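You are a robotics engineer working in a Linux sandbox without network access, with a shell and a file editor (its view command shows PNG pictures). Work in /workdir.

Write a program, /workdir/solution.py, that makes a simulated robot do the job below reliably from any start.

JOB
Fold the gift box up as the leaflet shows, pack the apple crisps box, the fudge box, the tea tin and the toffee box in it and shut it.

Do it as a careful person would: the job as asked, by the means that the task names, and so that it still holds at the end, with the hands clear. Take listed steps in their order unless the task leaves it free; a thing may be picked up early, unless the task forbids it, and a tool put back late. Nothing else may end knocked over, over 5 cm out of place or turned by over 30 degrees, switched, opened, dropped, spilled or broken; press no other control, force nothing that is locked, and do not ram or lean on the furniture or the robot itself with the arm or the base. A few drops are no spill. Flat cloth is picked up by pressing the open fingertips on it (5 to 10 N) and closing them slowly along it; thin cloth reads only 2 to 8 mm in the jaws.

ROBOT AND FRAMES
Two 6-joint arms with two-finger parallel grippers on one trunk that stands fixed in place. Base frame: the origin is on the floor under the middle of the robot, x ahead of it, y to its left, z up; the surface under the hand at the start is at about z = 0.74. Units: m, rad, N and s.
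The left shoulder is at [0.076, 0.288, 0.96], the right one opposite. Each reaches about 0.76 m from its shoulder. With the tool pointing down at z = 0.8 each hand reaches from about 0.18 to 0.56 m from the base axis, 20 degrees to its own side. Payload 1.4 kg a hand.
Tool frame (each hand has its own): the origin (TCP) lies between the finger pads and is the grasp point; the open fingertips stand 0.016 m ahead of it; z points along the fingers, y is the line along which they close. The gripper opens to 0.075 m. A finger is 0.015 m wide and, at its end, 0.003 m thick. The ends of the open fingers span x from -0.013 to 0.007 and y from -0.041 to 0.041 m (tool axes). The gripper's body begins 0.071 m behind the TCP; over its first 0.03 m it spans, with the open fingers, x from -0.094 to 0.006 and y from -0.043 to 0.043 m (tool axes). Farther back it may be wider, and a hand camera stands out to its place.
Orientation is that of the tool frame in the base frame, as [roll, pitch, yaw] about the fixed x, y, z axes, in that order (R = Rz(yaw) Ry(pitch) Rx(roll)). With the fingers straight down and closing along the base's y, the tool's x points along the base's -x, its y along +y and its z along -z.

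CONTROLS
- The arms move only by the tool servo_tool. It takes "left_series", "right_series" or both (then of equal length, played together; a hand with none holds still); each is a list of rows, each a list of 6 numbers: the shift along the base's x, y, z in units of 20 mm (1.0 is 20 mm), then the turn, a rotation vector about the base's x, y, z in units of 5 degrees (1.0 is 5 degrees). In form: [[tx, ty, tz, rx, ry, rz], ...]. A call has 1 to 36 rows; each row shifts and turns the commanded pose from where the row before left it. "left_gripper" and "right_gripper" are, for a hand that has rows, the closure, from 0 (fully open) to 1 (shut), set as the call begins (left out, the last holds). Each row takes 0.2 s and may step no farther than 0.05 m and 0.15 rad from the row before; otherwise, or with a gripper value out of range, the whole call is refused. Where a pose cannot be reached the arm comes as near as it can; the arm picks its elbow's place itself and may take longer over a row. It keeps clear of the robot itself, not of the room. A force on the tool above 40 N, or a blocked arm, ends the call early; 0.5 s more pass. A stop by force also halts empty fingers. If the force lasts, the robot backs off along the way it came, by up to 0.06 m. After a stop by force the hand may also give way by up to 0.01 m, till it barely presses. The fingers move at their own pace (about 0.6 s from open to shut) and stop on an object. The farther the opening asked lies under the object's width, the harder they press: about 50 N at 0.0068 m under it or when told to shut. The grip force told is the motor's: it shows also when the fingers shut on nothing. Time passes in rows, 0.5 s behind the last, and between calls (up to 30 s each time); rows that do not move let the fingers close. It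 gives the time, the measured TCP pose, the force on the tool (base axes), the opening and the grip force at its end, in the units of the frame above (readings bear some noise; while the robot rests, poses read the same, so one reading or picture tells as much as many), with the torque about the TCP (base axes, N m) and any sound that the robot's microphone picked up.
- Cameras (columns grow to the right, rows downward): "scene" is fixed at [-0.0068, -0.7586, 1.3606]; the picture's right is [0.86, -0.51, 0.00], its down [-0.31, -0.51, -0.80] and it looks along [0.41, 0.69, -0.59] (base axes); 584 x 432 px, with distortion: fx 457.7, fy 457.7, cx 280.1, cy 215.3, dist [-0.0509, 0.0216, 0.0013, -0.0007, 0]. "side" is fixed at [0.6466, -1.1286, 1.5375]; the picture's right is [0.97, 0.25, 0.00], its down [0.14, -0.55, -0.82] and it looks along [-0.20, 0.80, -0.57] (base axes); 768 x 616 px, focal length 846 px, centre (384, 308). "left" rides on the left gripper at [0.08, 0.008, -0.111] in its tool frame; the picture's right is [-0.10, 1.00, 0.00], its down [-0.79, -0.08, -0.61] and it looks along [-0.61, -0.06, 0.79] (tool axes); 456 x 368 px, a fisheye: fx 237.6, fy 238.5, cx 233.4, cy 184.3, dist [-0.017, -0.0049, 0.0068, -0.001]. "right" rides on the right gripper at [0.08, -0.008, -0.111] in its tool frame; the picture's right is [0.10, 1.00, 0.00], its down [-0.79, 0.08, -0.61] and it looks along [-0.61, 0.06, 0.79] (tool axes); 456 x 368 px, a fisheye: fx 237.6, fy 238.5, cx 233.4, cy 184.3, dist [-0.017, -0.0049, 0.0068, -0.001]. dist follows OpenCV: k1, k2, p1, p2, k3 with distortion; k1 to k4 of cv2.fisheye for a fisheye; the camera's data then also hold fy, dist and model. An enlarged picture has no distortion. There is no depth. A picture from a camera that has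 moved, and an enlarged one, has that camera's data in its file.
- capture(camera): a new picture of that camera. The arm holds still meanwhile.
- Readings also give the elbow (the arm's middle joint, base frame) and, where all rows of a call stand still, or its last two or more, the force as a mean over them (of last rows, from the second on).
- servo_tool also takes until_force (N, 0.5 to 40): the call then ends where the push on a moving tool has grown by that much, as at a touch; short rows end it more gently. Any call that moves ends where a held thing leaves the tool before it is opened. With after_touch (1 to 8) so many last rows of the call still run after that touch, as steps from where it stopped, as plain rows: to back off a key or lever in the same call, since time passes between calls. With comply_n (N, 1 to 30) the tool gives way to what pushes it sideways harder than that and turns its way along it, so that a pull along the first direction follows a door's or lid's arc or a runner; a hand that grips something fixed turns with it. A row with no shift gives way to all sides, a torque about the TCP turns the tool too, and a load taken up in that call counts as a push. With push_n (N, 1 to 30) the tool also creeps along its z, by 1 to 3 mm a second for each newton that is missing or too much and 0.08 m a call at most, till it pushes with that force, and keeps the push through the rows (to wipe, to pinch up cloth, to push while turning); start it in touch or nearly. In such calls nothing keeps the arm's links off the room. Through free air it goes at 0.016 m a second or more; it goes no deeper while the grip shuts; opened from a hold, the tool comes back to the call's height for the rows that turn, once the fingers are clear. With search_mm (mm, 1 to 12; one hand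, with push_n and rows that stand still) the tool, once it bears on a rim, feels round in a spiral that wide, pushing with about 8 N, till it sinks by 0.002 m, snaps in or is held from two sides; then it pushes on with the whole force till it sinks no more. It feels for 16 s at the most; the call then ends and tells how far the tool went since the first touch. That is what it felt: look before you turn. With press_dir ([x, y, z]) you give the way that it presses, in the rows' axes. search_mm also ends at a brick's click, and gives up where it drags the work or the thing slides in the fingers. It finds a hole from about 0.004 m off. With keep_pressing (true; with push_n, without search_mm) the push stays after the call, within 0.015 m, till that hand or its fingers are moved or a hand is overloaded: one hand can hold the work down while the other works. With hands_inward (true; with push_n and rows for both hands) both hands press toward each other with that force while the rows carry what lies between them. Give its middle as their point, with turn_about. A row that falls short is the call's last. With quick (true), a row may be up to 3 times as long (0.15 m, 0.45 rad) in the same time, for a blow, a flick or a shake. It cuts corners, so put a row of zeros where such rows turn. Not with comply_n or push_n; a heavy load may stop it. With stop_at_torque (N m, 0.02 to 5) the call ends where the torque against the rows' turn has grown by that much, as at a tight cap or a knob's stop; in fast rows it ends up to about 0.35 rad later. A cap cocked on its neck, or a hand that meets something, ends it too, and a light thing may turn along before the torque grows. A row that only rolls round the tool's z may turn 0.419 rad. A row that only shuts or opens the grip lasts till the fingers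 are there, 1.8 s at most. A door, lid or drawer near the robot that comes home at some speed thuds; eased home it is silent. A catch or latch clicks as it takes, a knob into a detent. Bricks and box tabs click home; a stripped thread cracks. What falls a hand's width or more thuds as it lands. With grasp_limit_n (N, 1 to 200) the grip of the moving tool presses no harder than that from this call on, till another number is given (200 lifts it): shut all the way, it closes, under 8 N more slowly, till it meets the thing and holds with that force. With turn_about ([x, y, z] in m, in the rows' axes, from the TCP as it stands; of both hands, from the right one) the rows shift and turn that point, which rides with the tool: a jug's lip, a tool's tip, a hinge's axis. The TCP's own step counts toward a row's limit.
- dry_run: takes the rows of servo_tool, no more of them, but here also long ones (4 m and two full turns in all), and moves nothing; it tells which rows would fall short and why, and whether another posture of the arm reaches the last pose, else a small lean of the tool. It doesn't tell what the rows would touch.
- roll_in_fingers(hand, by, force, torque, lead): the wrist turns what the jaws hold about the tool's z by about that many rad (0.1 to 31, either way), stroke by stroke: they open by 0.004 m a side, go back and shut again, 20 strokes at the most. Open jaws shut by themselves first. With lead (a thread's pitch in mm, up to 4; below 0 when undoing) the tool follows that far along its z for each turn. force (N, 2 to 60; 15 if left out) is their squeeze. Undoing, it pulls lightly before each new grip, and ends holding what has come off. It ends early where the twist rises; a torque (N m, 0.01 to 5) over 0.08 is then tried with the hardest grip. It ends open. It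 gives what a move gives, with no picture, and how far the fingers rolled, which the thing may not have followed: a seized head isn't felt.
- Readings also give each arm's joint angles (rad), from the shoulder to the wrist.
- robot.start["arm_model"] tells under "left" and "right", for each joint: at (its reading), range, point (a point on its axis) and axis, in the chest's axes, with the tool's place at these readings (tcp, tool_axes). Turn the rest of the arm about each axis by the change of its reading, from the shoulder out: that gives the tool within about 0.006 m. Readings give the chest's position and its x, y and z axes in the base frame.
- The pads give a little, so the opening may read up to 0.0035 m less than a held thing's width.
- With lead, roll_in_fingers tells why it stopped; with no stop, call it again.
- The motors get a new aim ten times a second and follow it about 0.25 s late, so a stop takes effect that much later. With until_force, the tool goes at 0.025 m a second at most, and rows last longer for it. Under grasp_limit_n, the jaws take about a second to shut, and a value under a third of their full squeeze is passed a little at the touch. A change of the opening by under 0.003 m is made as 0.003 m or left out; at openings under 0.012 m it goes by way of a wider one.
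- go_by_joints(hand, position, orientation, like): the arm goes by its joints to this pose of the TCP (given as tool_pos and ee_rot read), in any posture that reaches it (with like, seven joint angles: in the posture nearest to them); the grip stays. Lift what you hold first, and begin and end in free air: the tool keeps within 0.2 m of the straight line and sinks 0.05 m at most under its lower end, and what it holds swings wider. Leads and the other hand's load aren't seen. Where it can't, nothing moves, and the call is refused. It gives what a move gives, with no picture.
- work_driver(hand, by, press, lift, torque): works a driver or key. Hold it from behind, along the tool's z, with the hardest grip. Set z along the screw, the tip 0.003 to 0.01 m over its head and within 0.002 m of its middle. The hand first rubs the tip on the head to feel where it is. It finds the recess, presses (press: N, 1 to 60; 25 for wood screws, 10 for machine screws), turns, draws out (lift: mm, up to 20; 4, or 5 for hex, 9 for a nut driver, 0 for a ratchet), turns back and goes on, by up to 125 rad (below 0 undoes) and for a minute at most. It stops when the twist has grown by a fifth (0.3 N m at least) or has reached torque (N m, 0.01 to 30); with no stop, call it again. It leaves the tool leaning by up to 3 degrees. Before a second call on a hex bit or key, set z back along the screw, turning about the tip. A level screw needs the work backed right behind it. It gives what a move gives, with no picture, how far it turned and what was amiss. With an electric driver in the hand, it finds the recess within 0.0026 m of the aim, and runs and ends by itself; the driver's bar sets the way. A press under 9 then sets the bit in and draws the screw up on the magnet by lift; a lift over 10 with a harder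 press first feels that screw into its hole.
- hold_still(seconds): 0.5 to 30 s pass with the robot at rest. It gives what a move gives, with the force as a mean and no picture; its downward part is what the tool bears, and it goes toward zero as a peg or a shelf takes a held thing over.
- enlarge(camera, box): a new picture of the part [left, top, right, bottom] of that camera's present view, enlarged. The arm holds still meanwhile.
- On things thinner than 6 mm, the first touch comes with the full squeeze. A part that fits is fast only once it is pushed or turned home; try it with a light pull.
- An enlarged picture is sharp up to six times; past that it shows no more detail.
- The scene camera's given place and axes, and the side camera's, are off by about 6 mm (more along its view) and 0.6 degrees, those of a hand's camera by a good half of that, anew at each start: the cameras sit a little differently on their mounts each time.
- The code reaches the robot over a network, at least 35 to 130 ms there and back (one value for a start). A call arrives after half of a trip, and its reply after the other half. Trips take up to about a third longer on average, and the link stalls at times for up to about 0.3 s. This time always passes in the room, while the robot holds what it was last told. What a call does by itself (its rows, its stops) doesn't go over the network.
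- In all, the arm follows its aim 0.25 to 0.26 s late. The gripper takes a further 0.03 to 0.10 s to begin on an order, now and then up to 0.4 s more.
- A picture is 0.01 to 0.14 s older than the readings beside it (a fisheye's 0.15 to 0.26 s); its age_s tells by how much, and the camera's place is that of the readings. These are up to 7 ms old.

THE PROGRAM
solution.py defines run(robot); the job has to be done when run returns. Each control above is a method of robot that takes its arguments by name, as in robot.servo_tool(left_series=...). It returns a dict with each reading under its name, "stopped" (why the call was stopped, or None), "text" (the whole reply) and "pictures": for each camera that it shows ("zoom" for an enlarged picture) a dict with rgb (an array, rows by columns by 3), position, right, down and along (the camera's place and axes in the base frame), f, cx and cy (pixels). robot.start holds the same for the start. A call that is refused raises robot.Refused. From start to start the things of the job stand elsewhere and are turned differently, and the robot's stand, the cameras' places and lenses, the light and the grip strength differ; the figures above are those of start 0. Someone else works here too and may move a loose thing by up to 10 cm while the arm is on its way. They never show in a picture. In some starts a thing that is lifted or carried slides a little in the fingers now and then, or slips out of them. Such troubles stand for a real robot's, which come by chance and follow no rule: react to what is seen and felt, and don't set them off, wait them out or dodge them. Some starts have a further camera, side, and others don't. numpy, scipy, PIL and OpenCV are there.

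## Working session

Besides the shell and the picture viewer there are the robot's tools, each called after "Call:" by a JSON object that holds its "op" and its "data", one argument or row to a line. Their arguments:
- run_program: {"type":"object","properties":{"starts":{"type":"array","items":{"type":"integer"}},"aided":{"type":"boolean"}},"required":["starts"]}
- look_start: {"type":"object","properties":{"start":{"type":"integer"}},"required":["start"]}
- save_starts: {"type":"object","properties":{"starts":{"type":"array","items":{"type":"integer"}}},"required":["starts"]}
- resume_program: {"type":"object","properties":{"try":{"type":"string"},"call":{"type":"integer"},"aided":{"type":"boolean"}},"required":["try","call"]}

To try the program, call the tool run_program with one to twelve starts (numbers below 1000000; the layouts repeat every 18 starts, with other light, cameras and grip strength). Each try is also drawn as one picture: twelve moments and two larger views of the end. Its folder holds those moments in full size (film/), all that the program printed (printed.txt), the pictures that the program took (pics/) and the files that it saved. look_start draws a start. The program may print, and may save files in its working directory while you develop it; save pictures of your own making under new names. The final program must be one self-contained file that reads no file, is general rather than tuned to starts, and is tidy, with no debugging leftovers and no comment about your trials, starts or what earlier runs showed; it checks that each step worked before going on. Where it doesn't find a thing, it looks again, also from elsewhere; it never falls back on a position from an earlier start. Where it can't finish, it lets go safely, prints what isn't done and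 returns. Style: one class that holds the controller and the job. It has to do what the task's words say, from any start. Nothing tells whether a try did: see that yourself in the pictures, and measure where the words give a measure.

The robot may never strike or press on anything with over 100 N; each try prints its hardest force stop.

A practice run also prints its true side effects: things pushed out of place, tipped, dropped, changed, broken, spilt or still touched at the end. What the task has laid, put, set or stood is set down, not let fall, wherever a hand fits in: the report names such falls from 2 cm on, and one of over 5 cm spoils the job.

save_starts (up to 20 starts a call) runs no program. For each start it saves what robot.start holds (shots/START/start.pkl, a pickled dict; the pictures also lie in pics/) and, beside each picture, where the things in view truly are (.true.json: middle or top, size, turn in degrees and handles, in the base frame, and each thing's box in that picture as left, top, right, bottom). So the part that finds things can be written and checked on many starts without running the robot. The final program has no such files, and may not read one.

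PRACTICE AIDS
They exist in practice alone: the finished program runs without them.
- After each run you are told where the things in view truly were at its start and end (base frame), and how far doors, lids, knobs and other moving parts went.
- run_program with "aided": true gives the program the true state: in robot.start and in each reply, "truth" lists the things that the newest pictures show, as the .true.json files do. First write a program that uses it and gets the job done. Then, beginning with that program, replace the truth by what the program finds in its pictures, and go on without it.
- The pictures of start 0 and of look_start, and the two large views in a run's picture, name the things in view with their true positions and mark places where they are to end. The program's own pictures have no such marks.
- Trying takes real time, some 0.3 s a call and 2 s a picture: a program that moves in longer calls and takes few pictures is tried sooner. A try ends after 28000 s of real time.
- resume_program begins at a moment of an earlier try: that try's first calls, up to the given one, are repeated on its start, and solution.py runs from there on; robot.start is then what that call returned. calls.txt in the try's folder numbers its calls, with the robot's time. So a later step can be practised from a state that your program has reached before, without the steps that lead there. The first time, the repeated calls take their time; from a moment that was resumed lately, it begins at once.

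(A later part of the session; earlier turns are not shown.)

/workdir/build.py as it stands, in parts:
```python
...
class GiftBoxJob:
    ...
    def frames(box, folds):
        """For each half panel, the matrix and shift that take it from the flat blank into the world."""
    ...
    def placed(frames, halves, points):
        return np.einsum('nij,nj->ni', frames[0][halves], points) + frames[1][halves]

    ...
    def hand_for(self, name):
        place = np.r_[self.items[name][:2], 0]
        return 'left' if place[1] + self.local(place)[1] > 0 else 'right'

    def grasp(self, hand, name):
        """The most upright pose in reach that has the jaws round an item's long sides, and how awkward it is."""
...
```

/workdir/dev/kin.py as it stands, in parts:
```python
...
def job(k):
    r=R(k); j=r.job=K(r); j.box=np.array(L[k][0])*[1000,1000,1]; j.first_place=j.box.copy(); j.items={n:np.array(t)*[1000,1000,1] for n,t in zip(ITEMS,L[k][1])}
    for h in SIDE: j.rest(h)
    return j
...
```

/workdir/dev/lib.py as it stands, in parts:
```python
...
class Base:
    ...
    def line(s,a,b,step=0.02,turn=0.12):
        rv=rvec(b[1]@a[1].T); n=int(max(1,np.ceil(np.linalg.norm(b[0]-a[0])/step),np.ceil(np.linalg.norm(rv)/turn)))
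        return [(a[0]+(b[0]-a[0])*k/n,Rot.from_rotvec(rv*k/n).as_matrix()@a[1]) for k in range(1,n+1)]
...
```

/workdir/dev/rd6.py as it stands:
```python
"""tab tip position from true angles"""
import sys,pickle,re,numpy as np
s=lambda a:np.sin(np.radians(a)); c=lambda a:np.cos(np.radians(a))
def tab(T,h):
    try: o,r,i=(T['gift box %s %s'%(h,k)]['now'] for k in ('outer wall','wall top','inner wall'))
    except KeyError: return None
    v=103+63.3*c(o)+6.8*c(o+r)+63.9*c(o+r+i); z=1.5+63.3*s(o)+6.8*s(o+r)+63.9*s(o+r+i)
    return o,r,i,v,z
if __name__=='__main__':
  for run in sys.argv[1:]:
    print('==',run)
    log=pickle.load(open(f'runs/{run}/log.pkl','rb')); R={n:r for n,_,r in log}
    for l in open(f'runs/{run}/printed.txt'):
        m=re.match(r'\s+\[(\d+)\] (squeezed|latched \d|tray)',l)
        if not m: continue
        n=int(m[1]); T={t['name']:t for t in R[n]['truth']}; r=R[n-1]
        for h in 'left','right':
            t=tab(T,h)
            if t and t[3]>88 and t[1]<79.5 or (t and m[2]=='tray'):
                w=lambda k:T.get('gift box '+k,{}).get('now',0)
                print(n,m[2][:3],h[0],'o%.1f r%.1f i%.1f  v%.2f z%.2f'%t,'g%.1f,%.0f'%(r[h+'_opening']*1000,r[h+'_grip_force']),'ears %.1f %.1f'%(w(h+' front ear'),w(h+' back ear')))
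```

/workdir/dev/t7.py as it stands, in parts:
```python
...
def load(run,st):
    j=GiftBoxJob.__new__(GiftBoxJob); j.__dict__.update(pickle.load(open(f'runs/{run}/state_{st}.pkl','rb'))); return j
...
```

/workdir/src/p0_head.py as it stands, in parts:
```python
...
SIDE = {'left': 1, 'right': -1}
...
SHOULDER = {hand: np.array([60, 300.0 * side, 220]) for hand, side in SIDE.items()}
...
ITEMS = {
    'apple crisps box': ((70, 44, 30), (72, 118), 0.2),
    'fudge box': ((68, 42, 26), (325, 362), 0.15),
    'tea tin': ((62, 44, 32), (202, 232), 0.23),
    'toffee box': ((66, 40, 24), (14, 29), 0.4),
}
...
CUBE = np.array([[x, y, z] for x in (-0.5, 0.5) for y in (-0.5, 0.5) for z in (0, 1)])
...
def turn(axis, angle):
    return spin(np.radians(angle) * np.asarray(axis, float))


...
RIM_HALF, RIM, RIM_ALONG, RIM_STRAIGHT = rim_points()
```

```bash
cd /workdir; cat dev/kin.py; cat dev/q1.py | head -40; ls shots | head -50
```

```text
"""kinematic dry run: no contact, no vision. usage: kin.py layout step..."""
import sys,pickle,re,traceback; sys.path[:0]=['/workdir','/workdir/dev']
import numpy as np
from build import *
from lay import L
NAMES=['fing','fwide','palm','motor','cam','stick','W','J5','J5b','link4','fore']; RAD=np.array([8,8,10,29,17,10,35,42,30,35,35])
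def cloud(h,pose,gap):
    seg=np.linspace; P,ax,(p,R)=GiftBoxJob.links(h,GiftBoxJob.solve(h,pose)[0]); t=lambda v:p+(np.array(v)-[0,0,16])@R.T; y=gap/2
    parts=[t(np.r_[seg([0,y,10],[0,y+12,-60],5),seg([0,-y,10],[0,-y-12,-60],5)]),t(np.r_[seg([-15,y+3,-15],[-80,y+12,-60],5),seg([-15,-y-3,-15],[-80,-y-12,-60],5)]),
      t([[x,y,-78] for x in(-83,-57,-31,-5) for y in(-32,0,32)]),t(seg([-44,0,-100],[-44,0,-150],3)),t([[80,y,z] for y in(-8,8) for z in(-111,-125)]),t(seg([0,0,-115],[60,0,-120],4)),
      [P[4]],seg(P[4],P[4]-ax[4]*60,3)[1:],seg(P[4],P[4]+ax[4]*30,2)[1:],seg(P[4],P[3],3)[1:],seg(P[3],P[2],8)[1:]]
    return np.concatenate(parts),np.concatenate([[i]*len(x) for i,x in enumerate(parts)])
class R:
    class Refused(Exception): pass
    def __init__(s,k):
        s.start=pickle.load(open(f'/workdir/shots/{k}/start.pkl','rb')); s.r={a:b for a,b in s.start.items() if a!='pictures'}; s.t=0; s.n=0
    def servo_tool(s,**k):
        s.n+=1; j=s.job; n=max(len(k.get(h+'_series',[])) for h in SIDE); s.t+=n*.2+.5; worst=(999,); hit=(999,); low=0
        for h in SIDE:
            if h+'_gripper' in k: s.r[h+'_opening']=max((1-k[h+'_gripper'])*.075,s.card(h)/1000)
        where=' '.join(f.name+':%d'%f.lineno for f in traceback.extract_stack() if 'build' in f.filename and f.name not in('play','move','travel','grip'))
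        for i in range(n):
            for h in SIDE:
                if h+'_series' in k:
                    row=np.array(k[h+'_series'][i])
                    if np.linalg.norm(row[:3])*20>50 or np.radians(np.linalg.norm(row[3:])*5)>.15: print('ROW TOO LONG',where,row.round(1))
                    s.r[h+'_tool_pos']=np.array(s.r[h+'_tool_pos'])+row[:3]*.02; s.r[h+'_ee_rot']=(Rotation.from_rotvec(np.radians(row[3:]*5))*Rotation.from_euler('xyz',s.r[h+'_ee_rot'])).as_euler('xyz')
            j.reply=s.r; C={h:cloud(h,j.reading(h),s.r[h+'_opening']*1000) for h in SIDE}
            (a,ia),(b,ib)=C.values(); d=np.linalg.norm(a[:,None]-b[None],axis=2)-RAD[ia][:,None]-RAD[ib][None]; x,y=np.unravel_index(d.argmin(),d.shape); worst=min(worst,(round(d.min()),NAMES[ia[x]],NAMES[ib[y]],i))
            if j.folds.get('back',0)>15 and 'swing' not in where:
                pts=j.placed(j.frames(j.box,j.folds),RIM_HALF,RIM); sel=np.isin(RIM_HALF%len(PANELS),[3,4,5]); pts=pts[sel]
                for h in SIDE:
                    if h+'_series' in k:
                        a,ia=C[h]; d=np.linalg.norm(a[:,None]-pts[None],axis=2).min(1)-RAD[ia]; hit=min(hit,(round(d.min()),h,NAMES[ia[d.argmin()]],i))
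            low=min([low]+[j.room(h,j.reading(h)).min() for h in SIDE])
        if worst[0]<s.lim: print('  arms',worst,where)
        if hit[0]<3: print('  lid',hit,where)
        if low<-.035: print('  room %.2f'%low,where)
        if j.leant[0]>s.lean: print('  leant %.0f'%j.leant[0],j.leant[1],where)
        j.leant=(0,''); return dict(s.r,stopped=None,text='click')
    def card(s,h):
        st=[f.name for f in traceback.extract_stack()]
        return 7 if 'tuck_front_ear' in st else 9 if 'roll_sides' in st else 43 if 'pick' in st or 'stow' in st else 2.3
    def go_by_joints(s,**k): return dict(s.r,stopped=None,text='')
    lim=45; lean=7
class K(GiftBoxJob):
    leant=(0,'')
    def locate(s,*a,loose=(),maybe=()):
        s.robot.t+=.5
        for k in loose: s.folds.setdefault(k,0)
    def share_seen(s,*a): return 1
    def look(s,c): return None
    def follow(s,h): pass
    def loaded(s,h,p,*a,**k): return super().loaded(h,p,*a,**k) if 'L' in sys.argv else s.reachable(h,p)
    def sight(s,n,v): return .02
    def reachable(s,h,p):
        q=super().reachable(h,p); s.leant=max(s.leant,(np.degrees(np.linalg.norm(between(p[1],q[1]))),h)); return q
def job(k):
    r=R(k); j=r.job=K(r); j.box=np.array(L[k][0])*[1000,1000,1]; j.first_place=j.box.copy(); j.items={n:np.array(t)*[1000,1000,1] for n,t in zip(ITEMS,L[k][1])}
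    for h in SIDE: j.rest(h)
    return j
if __name__=='__main__':
    show=sys.argv[2].split(',')
    for k in map(int,sys.argv[1].split(',')):
        j=job(k); print('#### start',k,j.box)
        for st in ['clear_table','back_ears','back_wall','front_wall','front_ears','prepare_sides','roll_sides','pack_items','shut_lid']:
            j.robot.lim,j.robot.lean=(45,7) if st in show else (-99,999)
            getattr(j,st)()
            if st in show: print('==',st,j.robot.n,'t=%.0f'%j.robot.t,j.box.round())
            if st==show[-1]: break
import sys; sys.path[:0]=['/workdir','/workdir/dev']
from kin import *
def clear(pl,pr,gl=3,gr=3):
    (a,ia),(b,ib)=cloud('left',pl,gl),cloud('right',pr,gr); d=np.linalg.norm(a[:,None]-b[None],axis=2)-RAD[ia][:,None]-RAD[ib][None]; x,y=np.unravel_index(d.argmin(),d.shape); return round(d.min()),NAMES[ia[x]],NAMES[ib[y]]
def lid(j,h,p,g=3):
    pts=j.placed(j.frames(j.box,j.folds),RIM_HALF,RIM)[np.isin(RIM_HALF%len(PANELS),[3,4,5])]; a,ia=cloud(h,p,g); d=np.linalg.norm(a[:,None]-pts[None],axis=2).min(1)-RAD[ia]; return round(d.min()),NAMES[ia[d.argmin()]]
if __name__=='__main__':
    j=job(3); j.folds={'back':92}
    for x in (400,415,430):
      j.box=np.array([x,0,0.])
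      for u,back in ((-20,-18),(-24,-20),(-20,-25),(-12,-28),(-20,-30)):
        out=[]
        for hl in (-33,-44):
            H=j.ear_pose('left',92,hl)
            for o,i in ((0,113),(92,99),(92,106)):
                p=j.abreast('right',SIDE_CREASE+WALL_HEIGHT*arc(o),90-i,u=u,back=back); out.append(clear(H,p)[0])
        print(x,u,back,out,[lid(j,'right',j.abreast('right',SIDE_CREASE+WALL_HEIGHT*arc(o),90-i,u=u,back=back))[0] for o,i in ((0,113),(92,99))],'room %.2f %.2f'%(j.room('left',j.ear_pose('left',92,-44)).min(),j.room('right',j.at([u,-258,12],tilt(0,back,-54))).min()))
0
1
10
11
12
13
14
15
16
17
2
3
4
5
6
7
8
9
```

```bash
cd /workdir; cat > dev/lay_plot.py <<'E'
import sys; sys.path[:0]=['/workdir','/workdir/dev']
from kin import *
ims=[]
for k in range(18):
    j=job(k); im=np.full((480,330,3),255,np.uint8)
    P=lambda p:np.int32(np.c_[np.atleast_2d(p)[:,0]*.4,240-np.atleast_2d(p)[:,1]*.4])
    pts=j.placed(j.frames(j.box,{}),RIM_HALF,RIM)
    for q in P(pts): cv2.circle(im,tuple(map(int,q)),0,(0,100,180))
    for (n,(x,y,h)),c in zip(j.items.items(),((0,160,0),(160,0,200),(200,60,0),(0,90,200))):
        cs=(CUBE*ITEMS[n][0])[[0,2,6,4]]@turn(Z,h).T+[x,y,0]; cv2.fillPoly(im,[P(cs)],c)
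        hand=j.hand_for(n); r=np.linalg.norm(np.array([x,y])-SHOULDER[hand][:2])
        try: cost=j.grasp(hand,n)[1]
        except RuntimeError: cost=9
        if cost>.45: print(k,n,hand,'r %.0f cost %.2f'%(r,cost),np.round([x,y,h]),'rel %.0f'%((h-np.degrees(np.arctan2(y-SHOULDER[hand][1],x-60))+90)%180-90))
    for h in SIDE:
        for r in (500,745): cv2.circle(im,tuple(map(int,P(SHOULDER[h])[0])),int(r*.4),(200,200,200))
    cv2.line(im,(0,240-216),(330,240-216),0); cv2.line(im,(0,240+216),(330,240+216),0)
    cv2.putText(im,str(k),(5,20),0,.7,0,2); ims.append(im)
cv2.imwrite('/tmp/lay.png',np.vstack([np.hstack(ims[i:i+6]) for i in (0,6,12)]))
E
python3 dev/lay_plot.py
```

```text
2 fudge box left r 545 cost 0.59 [599. 378.  95.] rel 87
2 tea tin right r 564 cost 0.56 [ 624. -303.  -35.] rel -35
3 apple crisps box left r 579 cost 0.71 [638. 273. -42.] rel -39
3 tea tin right r 590 cost 0.54 [ 645. -379.  169.] rel -3
3 toffee box right r 626 cost 2.07 [ 626. -567.   85.] rel -70
4 fudge box left r 567 cost 0.54 [627. 295. 179.] rel -0
4 toffee box right r 677 cost 2.81 [ 730. -201.   44.] rel 36
5 fudge box left r 556 cost 0.62 [554.  44.  81.] rel -72
6 tea tin right r 594 cost 0.71 [ 637. -442. -158.] rel 36
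9 fudge box left r 649 cost 0.89 [693. 158. -20.] rel -7
9 tea tin right r 655 cost 1.48 [ 704. -420.  141.] rel -28
10 apple crisps box left r 573 cost 0.59 [632. 336.  84.] rel 80
10 toffee box right r 704 cost 6.78 [ 737. -493.  -46.] rel -30
15 apple crisps box left r 586 cost 0.71 [644. 348. -29.] rel -34
```

View /tmp/lay.png

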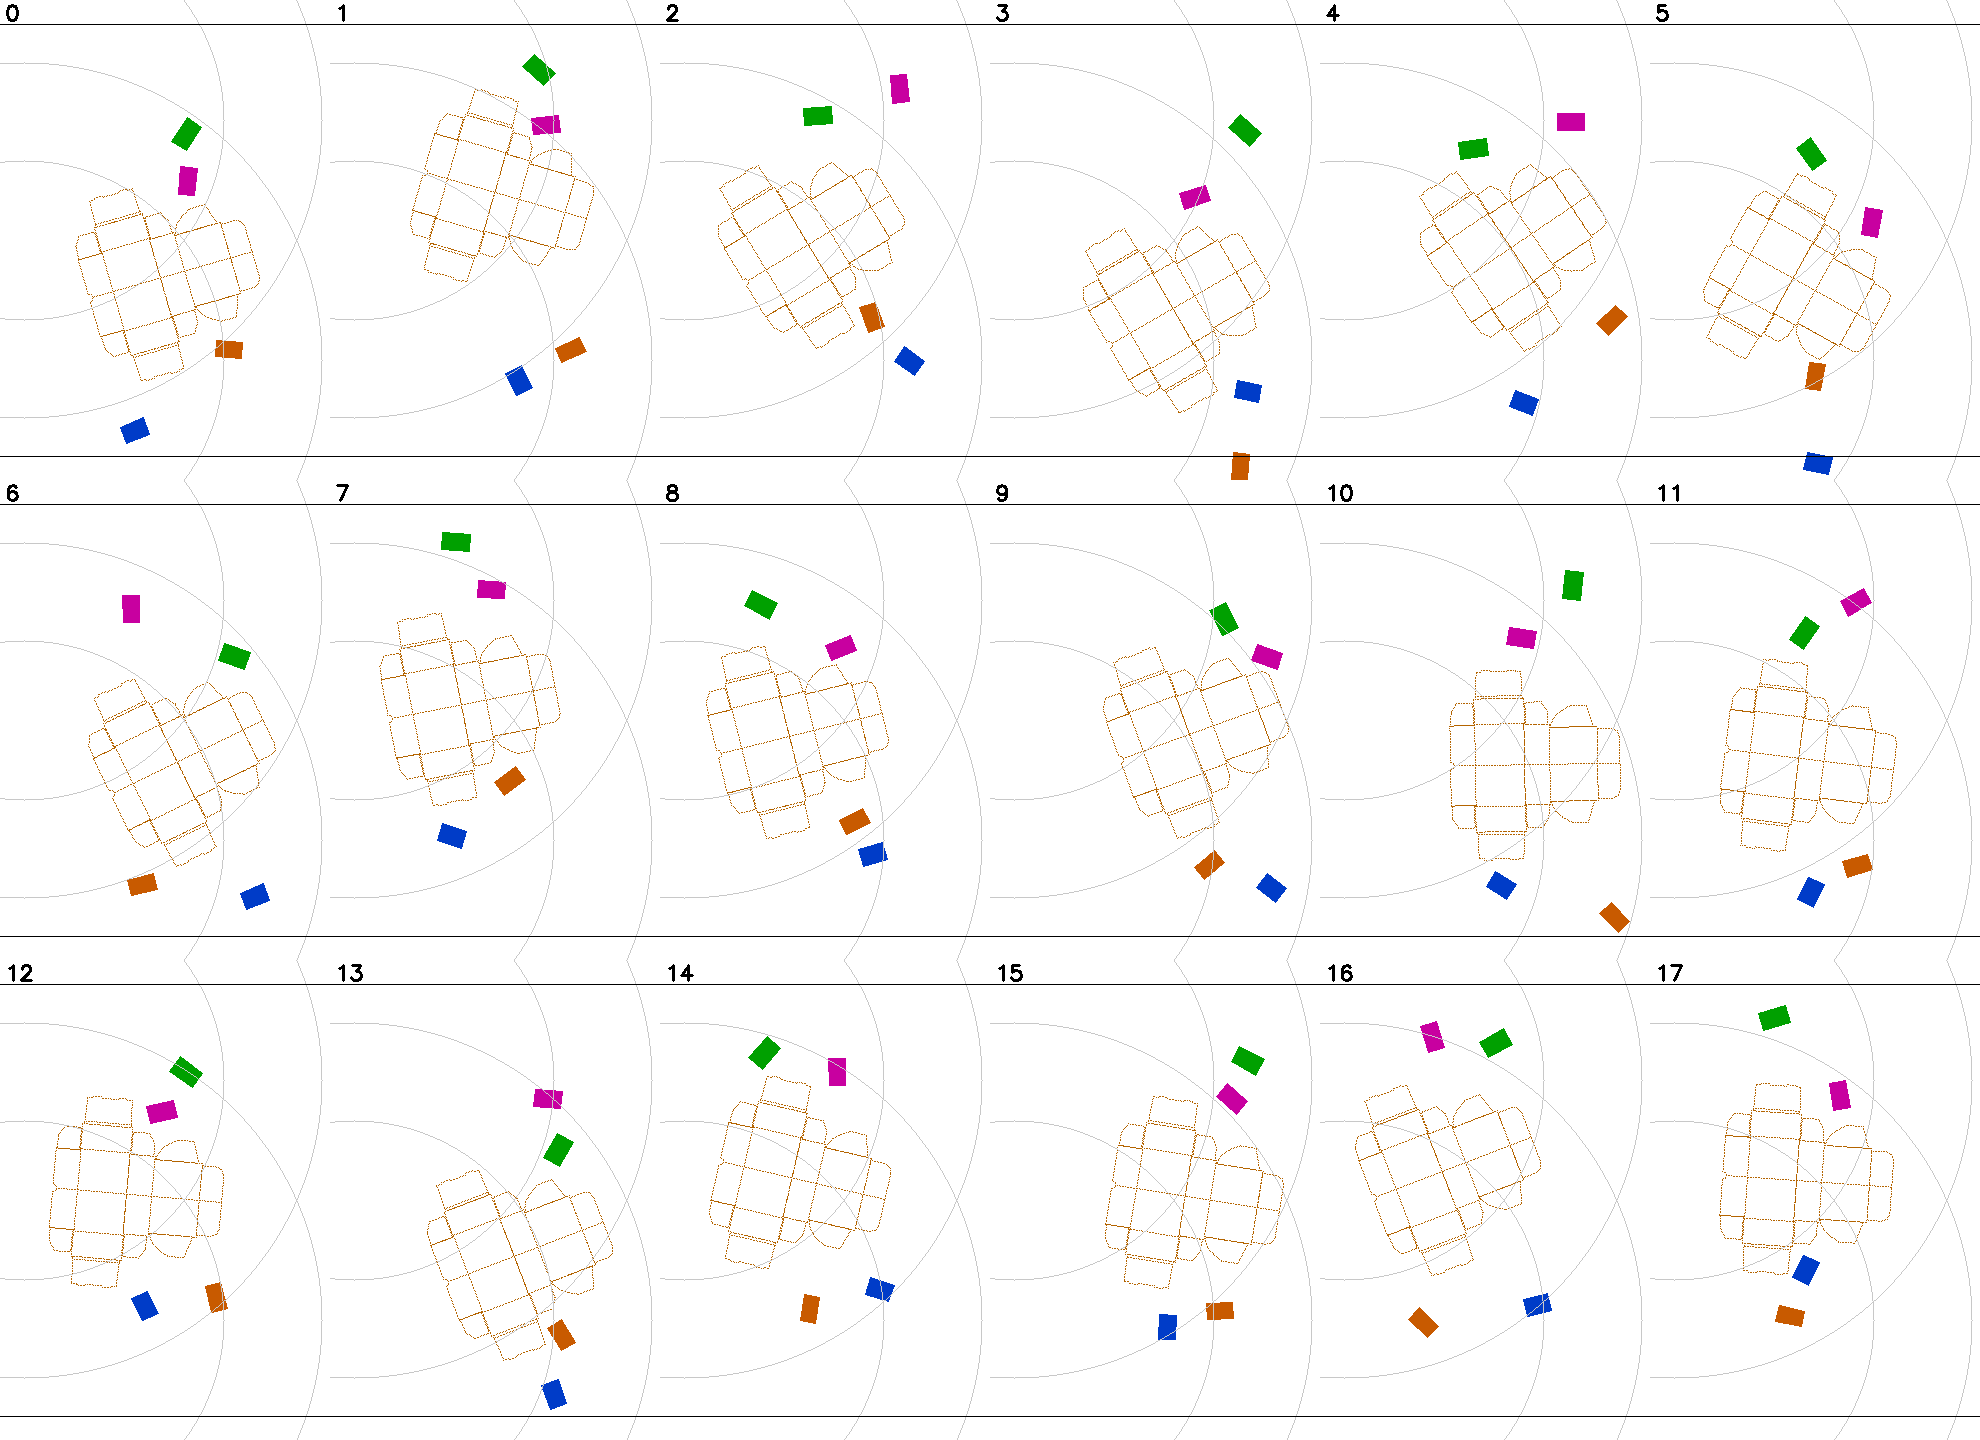

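```bash
cd /workdir; cat dev/rd5.py | head -30; for s in 0 2 14; do echo "## $s"; grep -E "squeezed|latched|rolled|walls upright" runs/092_start$s/printed.txt | cut -c1-170; done; python3 - <<'E'
import pickle,re
for s in (0,2,7,8,9,12,14):
    L=pickle.load(open(f'/workdir/runs/092_start{s}/log.pkl','rb'))
    print(s,[(n,re.findall(r'heard[^\n]*',r['text'])) for n,_,r in L if 'heard' in r.get('text','')], L[-1][0], [r['clock'] for n,_,r in L if 'clock' in r][-1])
E
```

```text
"""palm presses"""
import sys,pickle,glob,re; sys.path[:0]=['/workdir']
import numpy as np
from build import *
for run in sys.argv[1:]:
    S=pickle.load(open(sorted(glob.glob(f'runs/{run}/state_*.pkl'))[0],'rb'))
    j=GiftBoxJob.__new__(GiftBoxJob); j.__dict__.update(S); a,e=S['gauge']
    log=pickle.load(open(f'runs/{run}/log.pkl','rb')); T={}; R={n:r for n,_,r in log}
    for n,name,r in log:
        for t in (r.get('truth') or []) if name in('capture','enlarge') else []:
            if t['name']=='gift box':
                p=np.array([t['centre'][0]*1000,t['centre'][1]*1000,(t['yaw']+270)%360-180]); T[n]=np.r_[e[:2]+turn(Z,e[2]-a[2])[:2,:2]@(p-a)[:2],p[2]+e[2]-a[2]]
    L=open(f'runs/{run}/printed.txt').read().split('\n')
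    ev=[(int(m[1]),m[2],m[3],i) for i,l in enumerate(L) for m in [re.match(r'\s+\[(\d+)\] (squeezed|latched \d): (.*)',l)] if m]
    print('==',run)
    for (n,k,s,i),(n2,k2,s2,_) in zip(ev,ev[1:]):
        if k!='squeezed': continue
        h='left' if ' at l' in L[i+1] else 'right'; c=h[0]
        g=lambda s,key:(re.search(key+r'=(\d+)',s) or [0,'?'])[1]
        out='%d%s %s/%s>%s/%s '%(n,c,g(s,c+'wt'),g(s,c+'iw'),g(s2,c+'wt'),g(s2,c+'iw'))
        for q in range(n+1,n2):
            j.reply=r=R[q]; j.box=T[n]
            if 'left_tool_pos' not in r: continue
            p=j.tip(h,PALM_EDGE); z=-j.axes().T@j.pose(h)[1][:,2]
            if p[2]<72.5 or 'click' in r['text']: out+='|z%.1f F%.0f g%.1f,%.0f%s'%(p[2],r[h+'_wrist_force'][2],j.gap(h),r[h+'_grip_force'],'*'*r['text'].count('click')); last=' u%.0f v%.0f L%.0f'%(p[0],abs(p[1]),SIDE[h]*np.degrees(np.arctan2(z[1],z[2])))
        if int(g(s2,c+'iw'))+int(g(s2,c+'wt'))>174 or 'latched' in k2: print(out+last)
## 0
  [426] walls upright: row=41 rfe=90 rbe=90 rwt=36 lfe=90 lwt=42 | err -3 -2 -0.3 tilt 2 gaps 22.0 2.4
  [442] rolled: liw=57 low=89 lwt=94 row=41 rfe=90 lfe=90 lbe=90 rbe=91 rwt=36 | err 7 -1 -3.9 tilt 0 gaps 30.0 2.4
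  [444] squeezed: liw=65 low=90 lwt=96 row=41 rfe=90 lfe=90 lbe=90 rbe=91 rwt=36 | err 7 -1 -3.9 tilt 0 gaps 23.2 2.4
  [453] squeezed: liw=73 low=89 rfe=91 row=41 lbe=90 lwt=90 lfe=90 rbe=91 rwt=36 | err 5 -0 -2.9 tilt 1 gaps 23.2 2.4
  [462] squeezed: liw=85 low=89 lbe=90 rfe=91 row=41 lwt=82 rbe=91 lfe=90 rwt=36 | err 4 -0 -1.9 tilt 1 gaps 20.8 2.4
  [471] squeezed: low=90 liw=108 lbe=90 rfe=91 row=41 lwt=72 rbe=91 lfe=90 rwt=36 | err 4 -0 -1.9 tilt 1 gaps 8.8 2.4
  [481] latched 0: low=90 liw=105 lbe=90 rfe=91 row=41 lwt=74 rbe=91 lfe=90 rwt=36 | err 3 -0 -1.9 tilt 1 gaps 30.0 2.4
  [498] rolled: liw=104 low=90 lbe=90 lwt=75 rfe=91 row=41 rbe=91 lfe=90 rwt=36 | err 2 -1 -0.7 tilt 1 gaps 32.0 2.4
  [500] squeezed: liw=105 low=90 lbe=90 rfe=91 row=41 lwt=75 rbe=91 lfe=90 rwt=36 | err 2 -1 -0.7 tilt 0 gaps 8.8 2.4
  [506] latched 2: low=90 liw=96 lbe=90 rfe=91 row=41 lwt=83 rbe=91 lfe=90 rwt=36 | err 1 -1 -0.7 tilt 1 gaps 30.4 2.4
  [527] rolled: riw=56 liw=96 low=90 row=89 lfe=90 rwt=98 lwt=84 rfe=90 rbe=90 lbe=90 | err 0 -0 0.1 tilt 0 gaps 8.4 29.2
  [529] squeezed: riw=67 row=89 liw=96 low=90 lfe=90 rwt=95 lwt=84 rbe=90 rfe=90 lbe=90 | err 0 -0 0.1 tilt 0 gaps 8.4 23.2
  [538] squeezed: riw=79 row=89 liw=96 low=90 lfe=90 rbe=90 lwt=84 rwt=86 rfe=90 lbe=90 | err -1 -1 0.1 tilt 0 gaps 8.4 22.0
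  [545] latched 2: row=90 riw=99 liw=96 low=90 lfe=90 rbe=90 lwt=84 rwt=80 rfe=90 lbe=90 | err -2 -1 0.1 tilt 0 gaps 8.4 30.4
## 2
  [408] walls upright: rfe=90 row=42 rbe=90 rwt=39 lwt=41 lfe=90 | err -1 -0 -0.0 tilt 1 gaps 22.0 2.3
  [439] rolled: liw=74 low=88 lbe=90 lwt=79 rfe=90 row=42 rbe=91 lfe=90 rwt=39 | err 1 -1 -1.2 tilt 0 gaps 29.6 2.3
  [441] squeezed: liw=93 low=89 lbe=90 lwt=77 row=42 rfe=90 rbe=91 lfe=90 rwt=39 | err 1 -1 -1.2 tilt 0 gaps 16.8 2.3
  [450] squeezed: low=90 liw=111 lbe=90 rfe=91 row=42 rbe=91 lwt=69 lfe=90 rwt=39 | err -0 -1 -0.2 tilt 0 gaps 8.7 2.3
  [459] squeezed: low=90 liw=111 lbe=90 rfe=91 row=42 lwt=69 rbe=91 lfe=90 rwt=39 | err -0 -0 -0.2 tilt 1 gaps 8.7 2.3
  [468] squeezed: lbe=90 low=90 liw=110 rfe=91 row=42 rbe=91 lwt=70 lfe=90 rwt=39 | err -1 -0 -0.2 tilt 1 gaps 9.3 2.3
  [478] latched 0: low=89 lbe=90 liw=98 rfe=91 row=42 lwt=68 rbe=91 lfe=90 rwt=39 | err -1 -0 0.8 tilt 1 gaps 29.6 2.3
  [495] rolled: liw=94 low=88 row=42 rfe=90 lbe=90 lfe=90 rbe=90 lwt=64 rwt=39 | err 4 4 -1.9 tilt 1 gaps 31.0 2.3
  [497] squeezed: low=90 liw=113 row=42 rfe=90 lbe=90 lfe=90 rbe=90 lwt=67 rwt=39 | err 5 4 -2.9 tilt 1 gaps 9.0 2.3
  [503] squeezed: low=90 liw=110 row=42 rfe=89 lbe=90 lfe=90 rbe=90 lwt=70 rwt=39 | err 4 4 -1.9 tilt 1 gaps 9.0 2.3
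  [512] squeezed: low=90 liw=111 row=42 rfe=90 lbe=90 lfe=90 rbe=90 lwt=69 rwt=39 | err 4 4 -1.9 tilt 1 gaps 8.7 2.3
  [521] squeezed: low=90 liw=111 lbe=90 row=42 rfe=90 lwt=69 rbe=90 lfe=90 rwt=39 | err 4 4 -1.9 tilt 1 gaps 9.0 2.3
  [531] latched 0: liw=94 low=89 lbe=90 row=42 rfe=90 lwt=68 rbe=90 lfe=90 rwt=39 | err 4 4 -1.9 tilt 1 gaps 30.2 2.3
  [548] rolled: liw=95 low=88 row=42 rfe=89 lbe=90 lfe=90 rbe=90 lwt=64 rwt=39 | err 4 4 -1.3 tilt 2 gaps 29.9 2.3
  [550] squeezed: low=90 liw=111 row=42 rfe=89 lbe=90 lfe=90 rbe=90 lwt=69 rwt=39 | err 4 3 -1.3 tilt 1 gaps 9.6 2.3
  [556] squeezed: low=90 liw=110 lbe=90 row=42 rfe=89 lwt=70 rbe=90 lfe=90 rwt=39 | err 4 3 -2.3 tilt 1 gaps 9.6 2.3
  [565] squeezed: low=90 liw=110 lbe=90 row=42 rfe=89 lwt=70 rbe=90 lfe=90 rwt=39 | err 4 3 -1.3 tilt 1 gaps 9.3 2.3
  [574] squeezed: low=90 liw=110 lbe=90 row=42 rfe=89 lwt=70 rbe=90 lfe=90 rwt=39 | err 4 3 -1.3 tilt 1 gaps 9.6 2.3
  [584] latched 0: low=89 liw=97 lbe=90 row=42 rfe=89 rbe=90 lwt=68 lfe=90 rwt=39 | err 4 3 -1.3 tilt 1 gaps 29.9 2.3
## 14
  [426] walls upright: row=42 rfe=90 rbe=90 rwt=40 lfe=89 lwt=42 | err -2 1 -0.3 tilt 0 gaps 22.0 2.4
  [442] rolled: liw=54 low=89 lwt=98 row=42 rfe=90 lbe=90 rbe=91 lfe=90 rwt=40 | err 4 4 -2.0 tilt 0 gaps 30.8 2.8
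  [444] squeezed: liw=64 low=89 lwt=97 row=42 rfe=90 lbe=90 lfe=90 rbe=91 rwt=40 | err 4 4 -2.0 tilt 0 gaps 23.4 2.8
  [453] squeezed: liw=74 low=89 lbe=90 row=42 rfe=91 lwt=90 rbe=91 lfe=90 rwt=40 | err 3 4 -2.0 tilt 1 gaps 23.1 2.4
  [462] squeezed: liw=99 low=89 lbe=90 rfe=91 row=42 lwt=74 rbe=91 lfe=90 rwt=40 | err 2 4 -1.0 tilt 1 gaps 15.7 2.4
  [472] latched 2: low=90 liw=100 lbe=90 rfe=92 row=42 lwt=80 rbe=92 lfe=90 rwt=40 | err 1 3 -1.0 tilt 1 gaps 29.7 2.4
  [493] rolled: riw=55 low=90 liw=100 row=89 lfe=90 rwt=98 rbe=90 lwt=80 rfe=90 lbe=90 | err 1 -0 1.5 tilt 0 gaps 8.4 30.8
  [495] squeezed: riw=72 row=89 low=90 liw=100 lfe=90 rwt=91 rbe=90 lwt=80 rfe=90 lbe=90 | err 1 -0 1.5 tilt 0 gaps 8.4 22.0
  [504] squeezed: riw=94 row=89 low=90 liw=100 lfe=90 rbe=90 rwt=76 lwt=80 rfe=90 lbe=90 | err 1 -0 1.5 tilt 0 gaps 8.4 17.1
  [514] latched 2: row=90 riw=100 low=90 liw=100 lfe=90 rbe=90 rwt=80 lwt=80 rfe=90 lbe=90 | err -0 1 0.5 tilt 0 gaps 8.4 29.7
0 [(503, ['heard: click, click']), (542, ['heard: click, click'])] 741 1249.8
2 [] 588 997.0
7 [(514, ['heard: click, click']), (556, ['heard: click, click'])] 754 1224.3
8 [(485, ['heard: click, click']), (544, ['heard: click, click'])] 741 1230.3
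9 [(490, ['heard: click, click']), (530, ['heard: click, click'])] 725 1247.2
12 [(643, ['heard: click, click']), (686, ['heard: click, click'])] 869 1379.5
14 [(469, ['heard: click, click']), (511, ['heard: click, click'])] 694 1137.4
```

```bash
cd /workdir; python3 dev/rd5.py 092_start0 092_start2 092_start7 092_start8 092_start9 092_start14 | cut -c1-220; python3 dev/rd6.py 092_start2 092_start0 | cut -c1-200 | head -40
```

```text
== 092_start0
462l 82/85>72/108 |z70.8 F16 g8.8,30|z70.8 F24 g8.8,30 u-53 v101 L-3
471l 72/108>74/105 |z71.0 F16 g8.8,26|z70.6 F22 g8.8,26 u-53 v102 L-4
500l 75/105>83/96 |z70.5 F8 g9.6,6|z69.9 F14 g9.6,6** u-46 v102 L-2
538r 86/79>80/99 |z70.9 F8 g9.6,6** u-49 v102 L2
== 092_start2
441l 77/93>69/111 |z70.3 F8 g10.7,5|z67.9 F16 g10.7,5|z66.9 F19 g10.4,5 u-44 v98 L-1
450l 69/111>69/111 |z71.5 F13 g8.7,27|z68.5 F14 g8.7,28|z66.7 F21 g8.7,29 u-44 v101 L-1
459l 69/111>70/110 |z72.2 F6 g9.3,6|z69.7 F10 g9.3,7|z67.8 F16 g9.3,7|z67.1 F20 g9.3,7 u-42 v99 L-1
468l 70/110>68/98 |z72.2 F8 g8.7,32|z71.2 F11 g8.7,32|z68.6 F14 g8.7,33|z67.0 F20 g8.7,33 u-42 v100 L-1
497l 67/113>70/110 |z69.8 F8 g9.0,18|z68.9 F13 g9.0,18|z67.9 F20 g9.0,18|z67.0 F24 g9.0,18 u-57 v96 L-4
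503l 70/110>69/111 |z70.0 F8 g9.0,32|z68.9 F13 g9.0,32|z67.7 F20 g9.0,32|z67.2 F24 g9.0,32 u-54 v97 L-3
512l 69/111>69/111 |z69.6 F7 g10.7,4|z68.9 F12 g10.7,5|z67.9 F18 g10.7,5|z67.2 F22 g10.7,4 u-53 v97 L-3
521l 69/111>68/94 |z71.9 F8 g9.0,20|z70.8 F12 g9.0,20|z68.0 F15 g9.0,20|z66.9 F23 g9.0,20 u-53 v96 L-3
550l 69/111>70/110 |z69.5 F9 g9.6,5|z69.0 F12 g9.6,5|z67.8 F18 g9.9,5|z66.8 F22 g9.6,5 u-52 v97 L-3
556l 70/110>70/110 |z70.7 F8 g9.3,9|z69.2 F10 g9.6,8|z67.9 F15 g9.6,8|z66.9 F21 g9.3,7 u-52 v96 L-4
565l 70/110>70/110 |z70.5 F6 g9.3,9|z69.2 F10 g9.3,9|z67.6 F16 g9.6,5|z67.0 F21 g9.6,6 u-51 v97 L-3
574l 70/110>68/97 |z71.0 F8 g8.7,31|z70.3 F12 g8.7,32|z67.7 F16 g8.7,32|z67.2 F23 g8.7,31 u-51 v97 L-2
== 092_start7
473l 80/88>71/109 |z70.5 F16 g8.9,23|z67.7 F19 g8.9,23 u-46 v101 L-1
482l 71/109>73/106 |z70.1 F14 g8.9,24|z67.7 F18 g8.9,25 u-45 v101 L-1
511l 76/104>80/100 |z71.5 F10 g9.2,8|z67.8 F14 g9.5,8** u-46 v100 L-2
549r 89/75>81/98 |z71.0 F10 g8.9,22|z69.7 F14 g8.9,22|z68.6 F22 g8.9,22|z67.3 F28 g8.9,22**|z71.9 F0 g8.9,22|z71.5 F-1 g30.0,0 u-51 v102 L0
== 092_start8
431l 80/86>70/110 |z72.0 F6 g10.5,5|z69.9 F7 g10.5,5|z68.6 F15 g10.5,5|z68.4 F13 g10.5,5 u-45 v99 L-1
440l 70/110>69/110 |z70.5 F5 g10.5,5|z69.5 F8 g10.5,5|z68.4 F16 g10.5,5|z68.5 F14 g10.9,6 u-41 v99 L-0
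449l 69/110>68/96 |z70.1 F6 g10.5,5|z69.5 F9 g10.5,5|z68.5 F16 g10.5,5|z68.2 F16 g10.9,6 u-43 v99 L-1
478l 69/110>80/99 |z70.2 F6 g9.5,9|z69.1 F10 g9.5,9|z67.4 F14 g9.8,5|z67.4 F14 g9.8,5** u-51 v98 L-3
520r 90/74>69/109 |z70.8 F10 g10.5,6|z68.5 F11 g10.5,7|z67.8 F19 g10.1,6|z66.9 F21 g10.1,6 u-53 v101 L2
529r 69/109>74/106 |z70.2 F8 g8.8,21|z69.4 F13 g8.8,21|z67.1 F20 g9.1,21|z66.9 F20 g8.8,21 u-56 v102 L2
538r 74/106>80/99 |z71.7 F-1 g14.0,0|z71.3 F10 g9.1,17|z70.5 F14 g9.1,17|z67.0 F17 g9.1,17** u-55 v101 L1
== 092_start9
475l 83/84>78/102 |z70.4 F22 g9.0,28 u-48 v101 L-3
484l 78/102>82/98 |z69.8 F9 g9.9,5|z68.4 F15 g9.7,4** u-44 v100 L-3
525r 82/85>80/99 |z71.0 F9 g9.2,10|z69.6 F16 g9.2,6** u-53 v102 L1
== 092_start14
462l 74/99>80/100 |z72.0 F8 g8.8,24|z71.0 F13 g8.8,24|z68.6 F16 g8.8,24|z68.3 F21 g8.8,25** u-50 v96 L-2
504r 76/94>80/100 |z71.0 F16 g8.8,28|z69.2 F18 g8.8,28** u-52 v101 L-2
== 092_start2
441 squ r o41.7 r38.7 i0.4  v161.61 z113.39 g2.3,52 ears 90.2 90.6
450 squ l o90.0 r69.2 i110.8  v96.64 z3.31 g8.7,21 ears 89.6 89.6
450 squ r o41.7 r38.7 i0.4  v161.61 z113.39 g2.3,52 ears 90.9 91.1
459 squ l o90.0 r69.1 i111.0  v96.76 z3.33 g8.7,28 ears 89.6 89.6
459 squ r o41.7 r38.7 i0.4  v161.61 z113.39 g2.3,52 ears 90.9 91.1
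468 squ l o90.0 r70.2 i109.9  v96.71 z3.20 g9.3,7 ears 89.6 89.6
468 squ r o41.7 r38.7 i0.4  v161.61 z113.39 g2.3,52 ears 90.9 91.1
478 lat r o41.7 r38.7 i0.4  v161.61 z113.39 g2.3,52 ears 91.1 91.2
497 squ l o90.1 r67.2 i112.8  v96.73 z3.52 g9.0,18 ears 89.7 89.7
497 squ r o41.6 r38.6 i0.4  v161.93 z113.27 g2.3,52 ears 89.6 90.0
503 squ l o90.0 r69.7 i110.3  v96.62 z3.26 g9.0,18 ears 89.6 89.6
503 squ r o41.6 r38.6 i0.4  v161.93 z113.27 g2.3,52 ears 89.3 89.7
512 squ l o90.0 r68.8 i111.2  v96.66 z3.36 g8.7,31 ears 89.6 89.6
512 squ r o41.6 r38.6 i0.4  v161.93 z113.27 g2.3,52 ears 89.5 89.9
521 squ l o90.0 r69.2 i110.8  v96.64 z3.31 g9.0,23 ears 89.6 89.6
521 squ r o41.6 r38.6 i0.4  v161.93 z113.27 g2.3,52 ears 89.5 89.9
531 lat r o41.6 r38.6 i0.4  v161.93 z113.27 g2.3,52 ears 89.9 90.2
550 squ l o90.0 r68.8 i111.2  v96.66 z3.36 g9.6,4 ears 89.6 89.6
550 squ r o41.5 r38.6 i0.4  v162.12 z113.17 g2.3,52 ears 89.2 89.7
556 squ l o90.0 r70.3 i109.8  v96.71 z3.19 g9.6,5 ears 89.6 89.6
556 squ r o41.5 r38.6 i0.4  v162.12 z113.17 g2.3,52 ears 89.3 89.9
565 squ l o90.0 r70.3 i109.8  v96.71 z3.19 g9.3,7 ears 89.6 89.6
565 squ r o41.5 r38.6 i0.4  v162.12 z113.17 g2.3,52 ears 89.4 89.9
574 squ l o90.0 r70.3 i109.8  v96.71 z3.19 g9.6,5 ears 89.6 89.6
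574 squ r o41.5 r38.6 i0.4  v162.12 z113.17 g2.3,52 ears 89.4 89.9
584 lat r o41.5 r38.6 i0.4  v162.12 z113.17 g2.3,52 ears 89.4 89.9
== 092_start0
444 squ r o41.0 r36.1 i0.6  v165.90 z112.09 g2.4,50 ears 90.2 90.6
453 squ r o41.0 r36.1 i0.6  v165.90 z112.09 g2.4,50 ears 90.9 91.1
462 squ r o41.0 r36.1 i0.6  v165.90 z112.09 g2.4,50 ears 91.1 91.2
471 squ l o90.3 r71.7 i108.5  v96.76 z3.00 g8.8,30 ears 89.8 89.8
471 squ r o41.0 r36.1 i0.6  v165.90 z112.09 g2.4,50 ears 91.1 91.2
481 lat l o90.1 r74.5 i104.6  v95.44 z2.71 g30.0,0 ears 89.7 89.7
481 lat r o41.0 r36.1 i0.6  v165.90 z112.09 g2.4,50 ears 91.3 91.4
500 squ l o89.8 r75.4 i104.8  v96.65 z2.64 g8.8,42 ears 89.6 89.6
500 squ r o41.0 r36.1 i0.6  v165.90 z112.09 g2.4,50 ears 91.1 91.2
506 lat r o41.0 r36.1 i0.6  v165.90 z112.09 g2.4,50 ears 91.4 91.4
550 tra l o89.6 r83.5 i95.8  v95.46 z1.73 g29.6,0 ears 89.5 0.0
550 tra r o89.6 r80.2 i99.1  v95.52 z2.11 g30.4,0 ears 89.5 0.0
```

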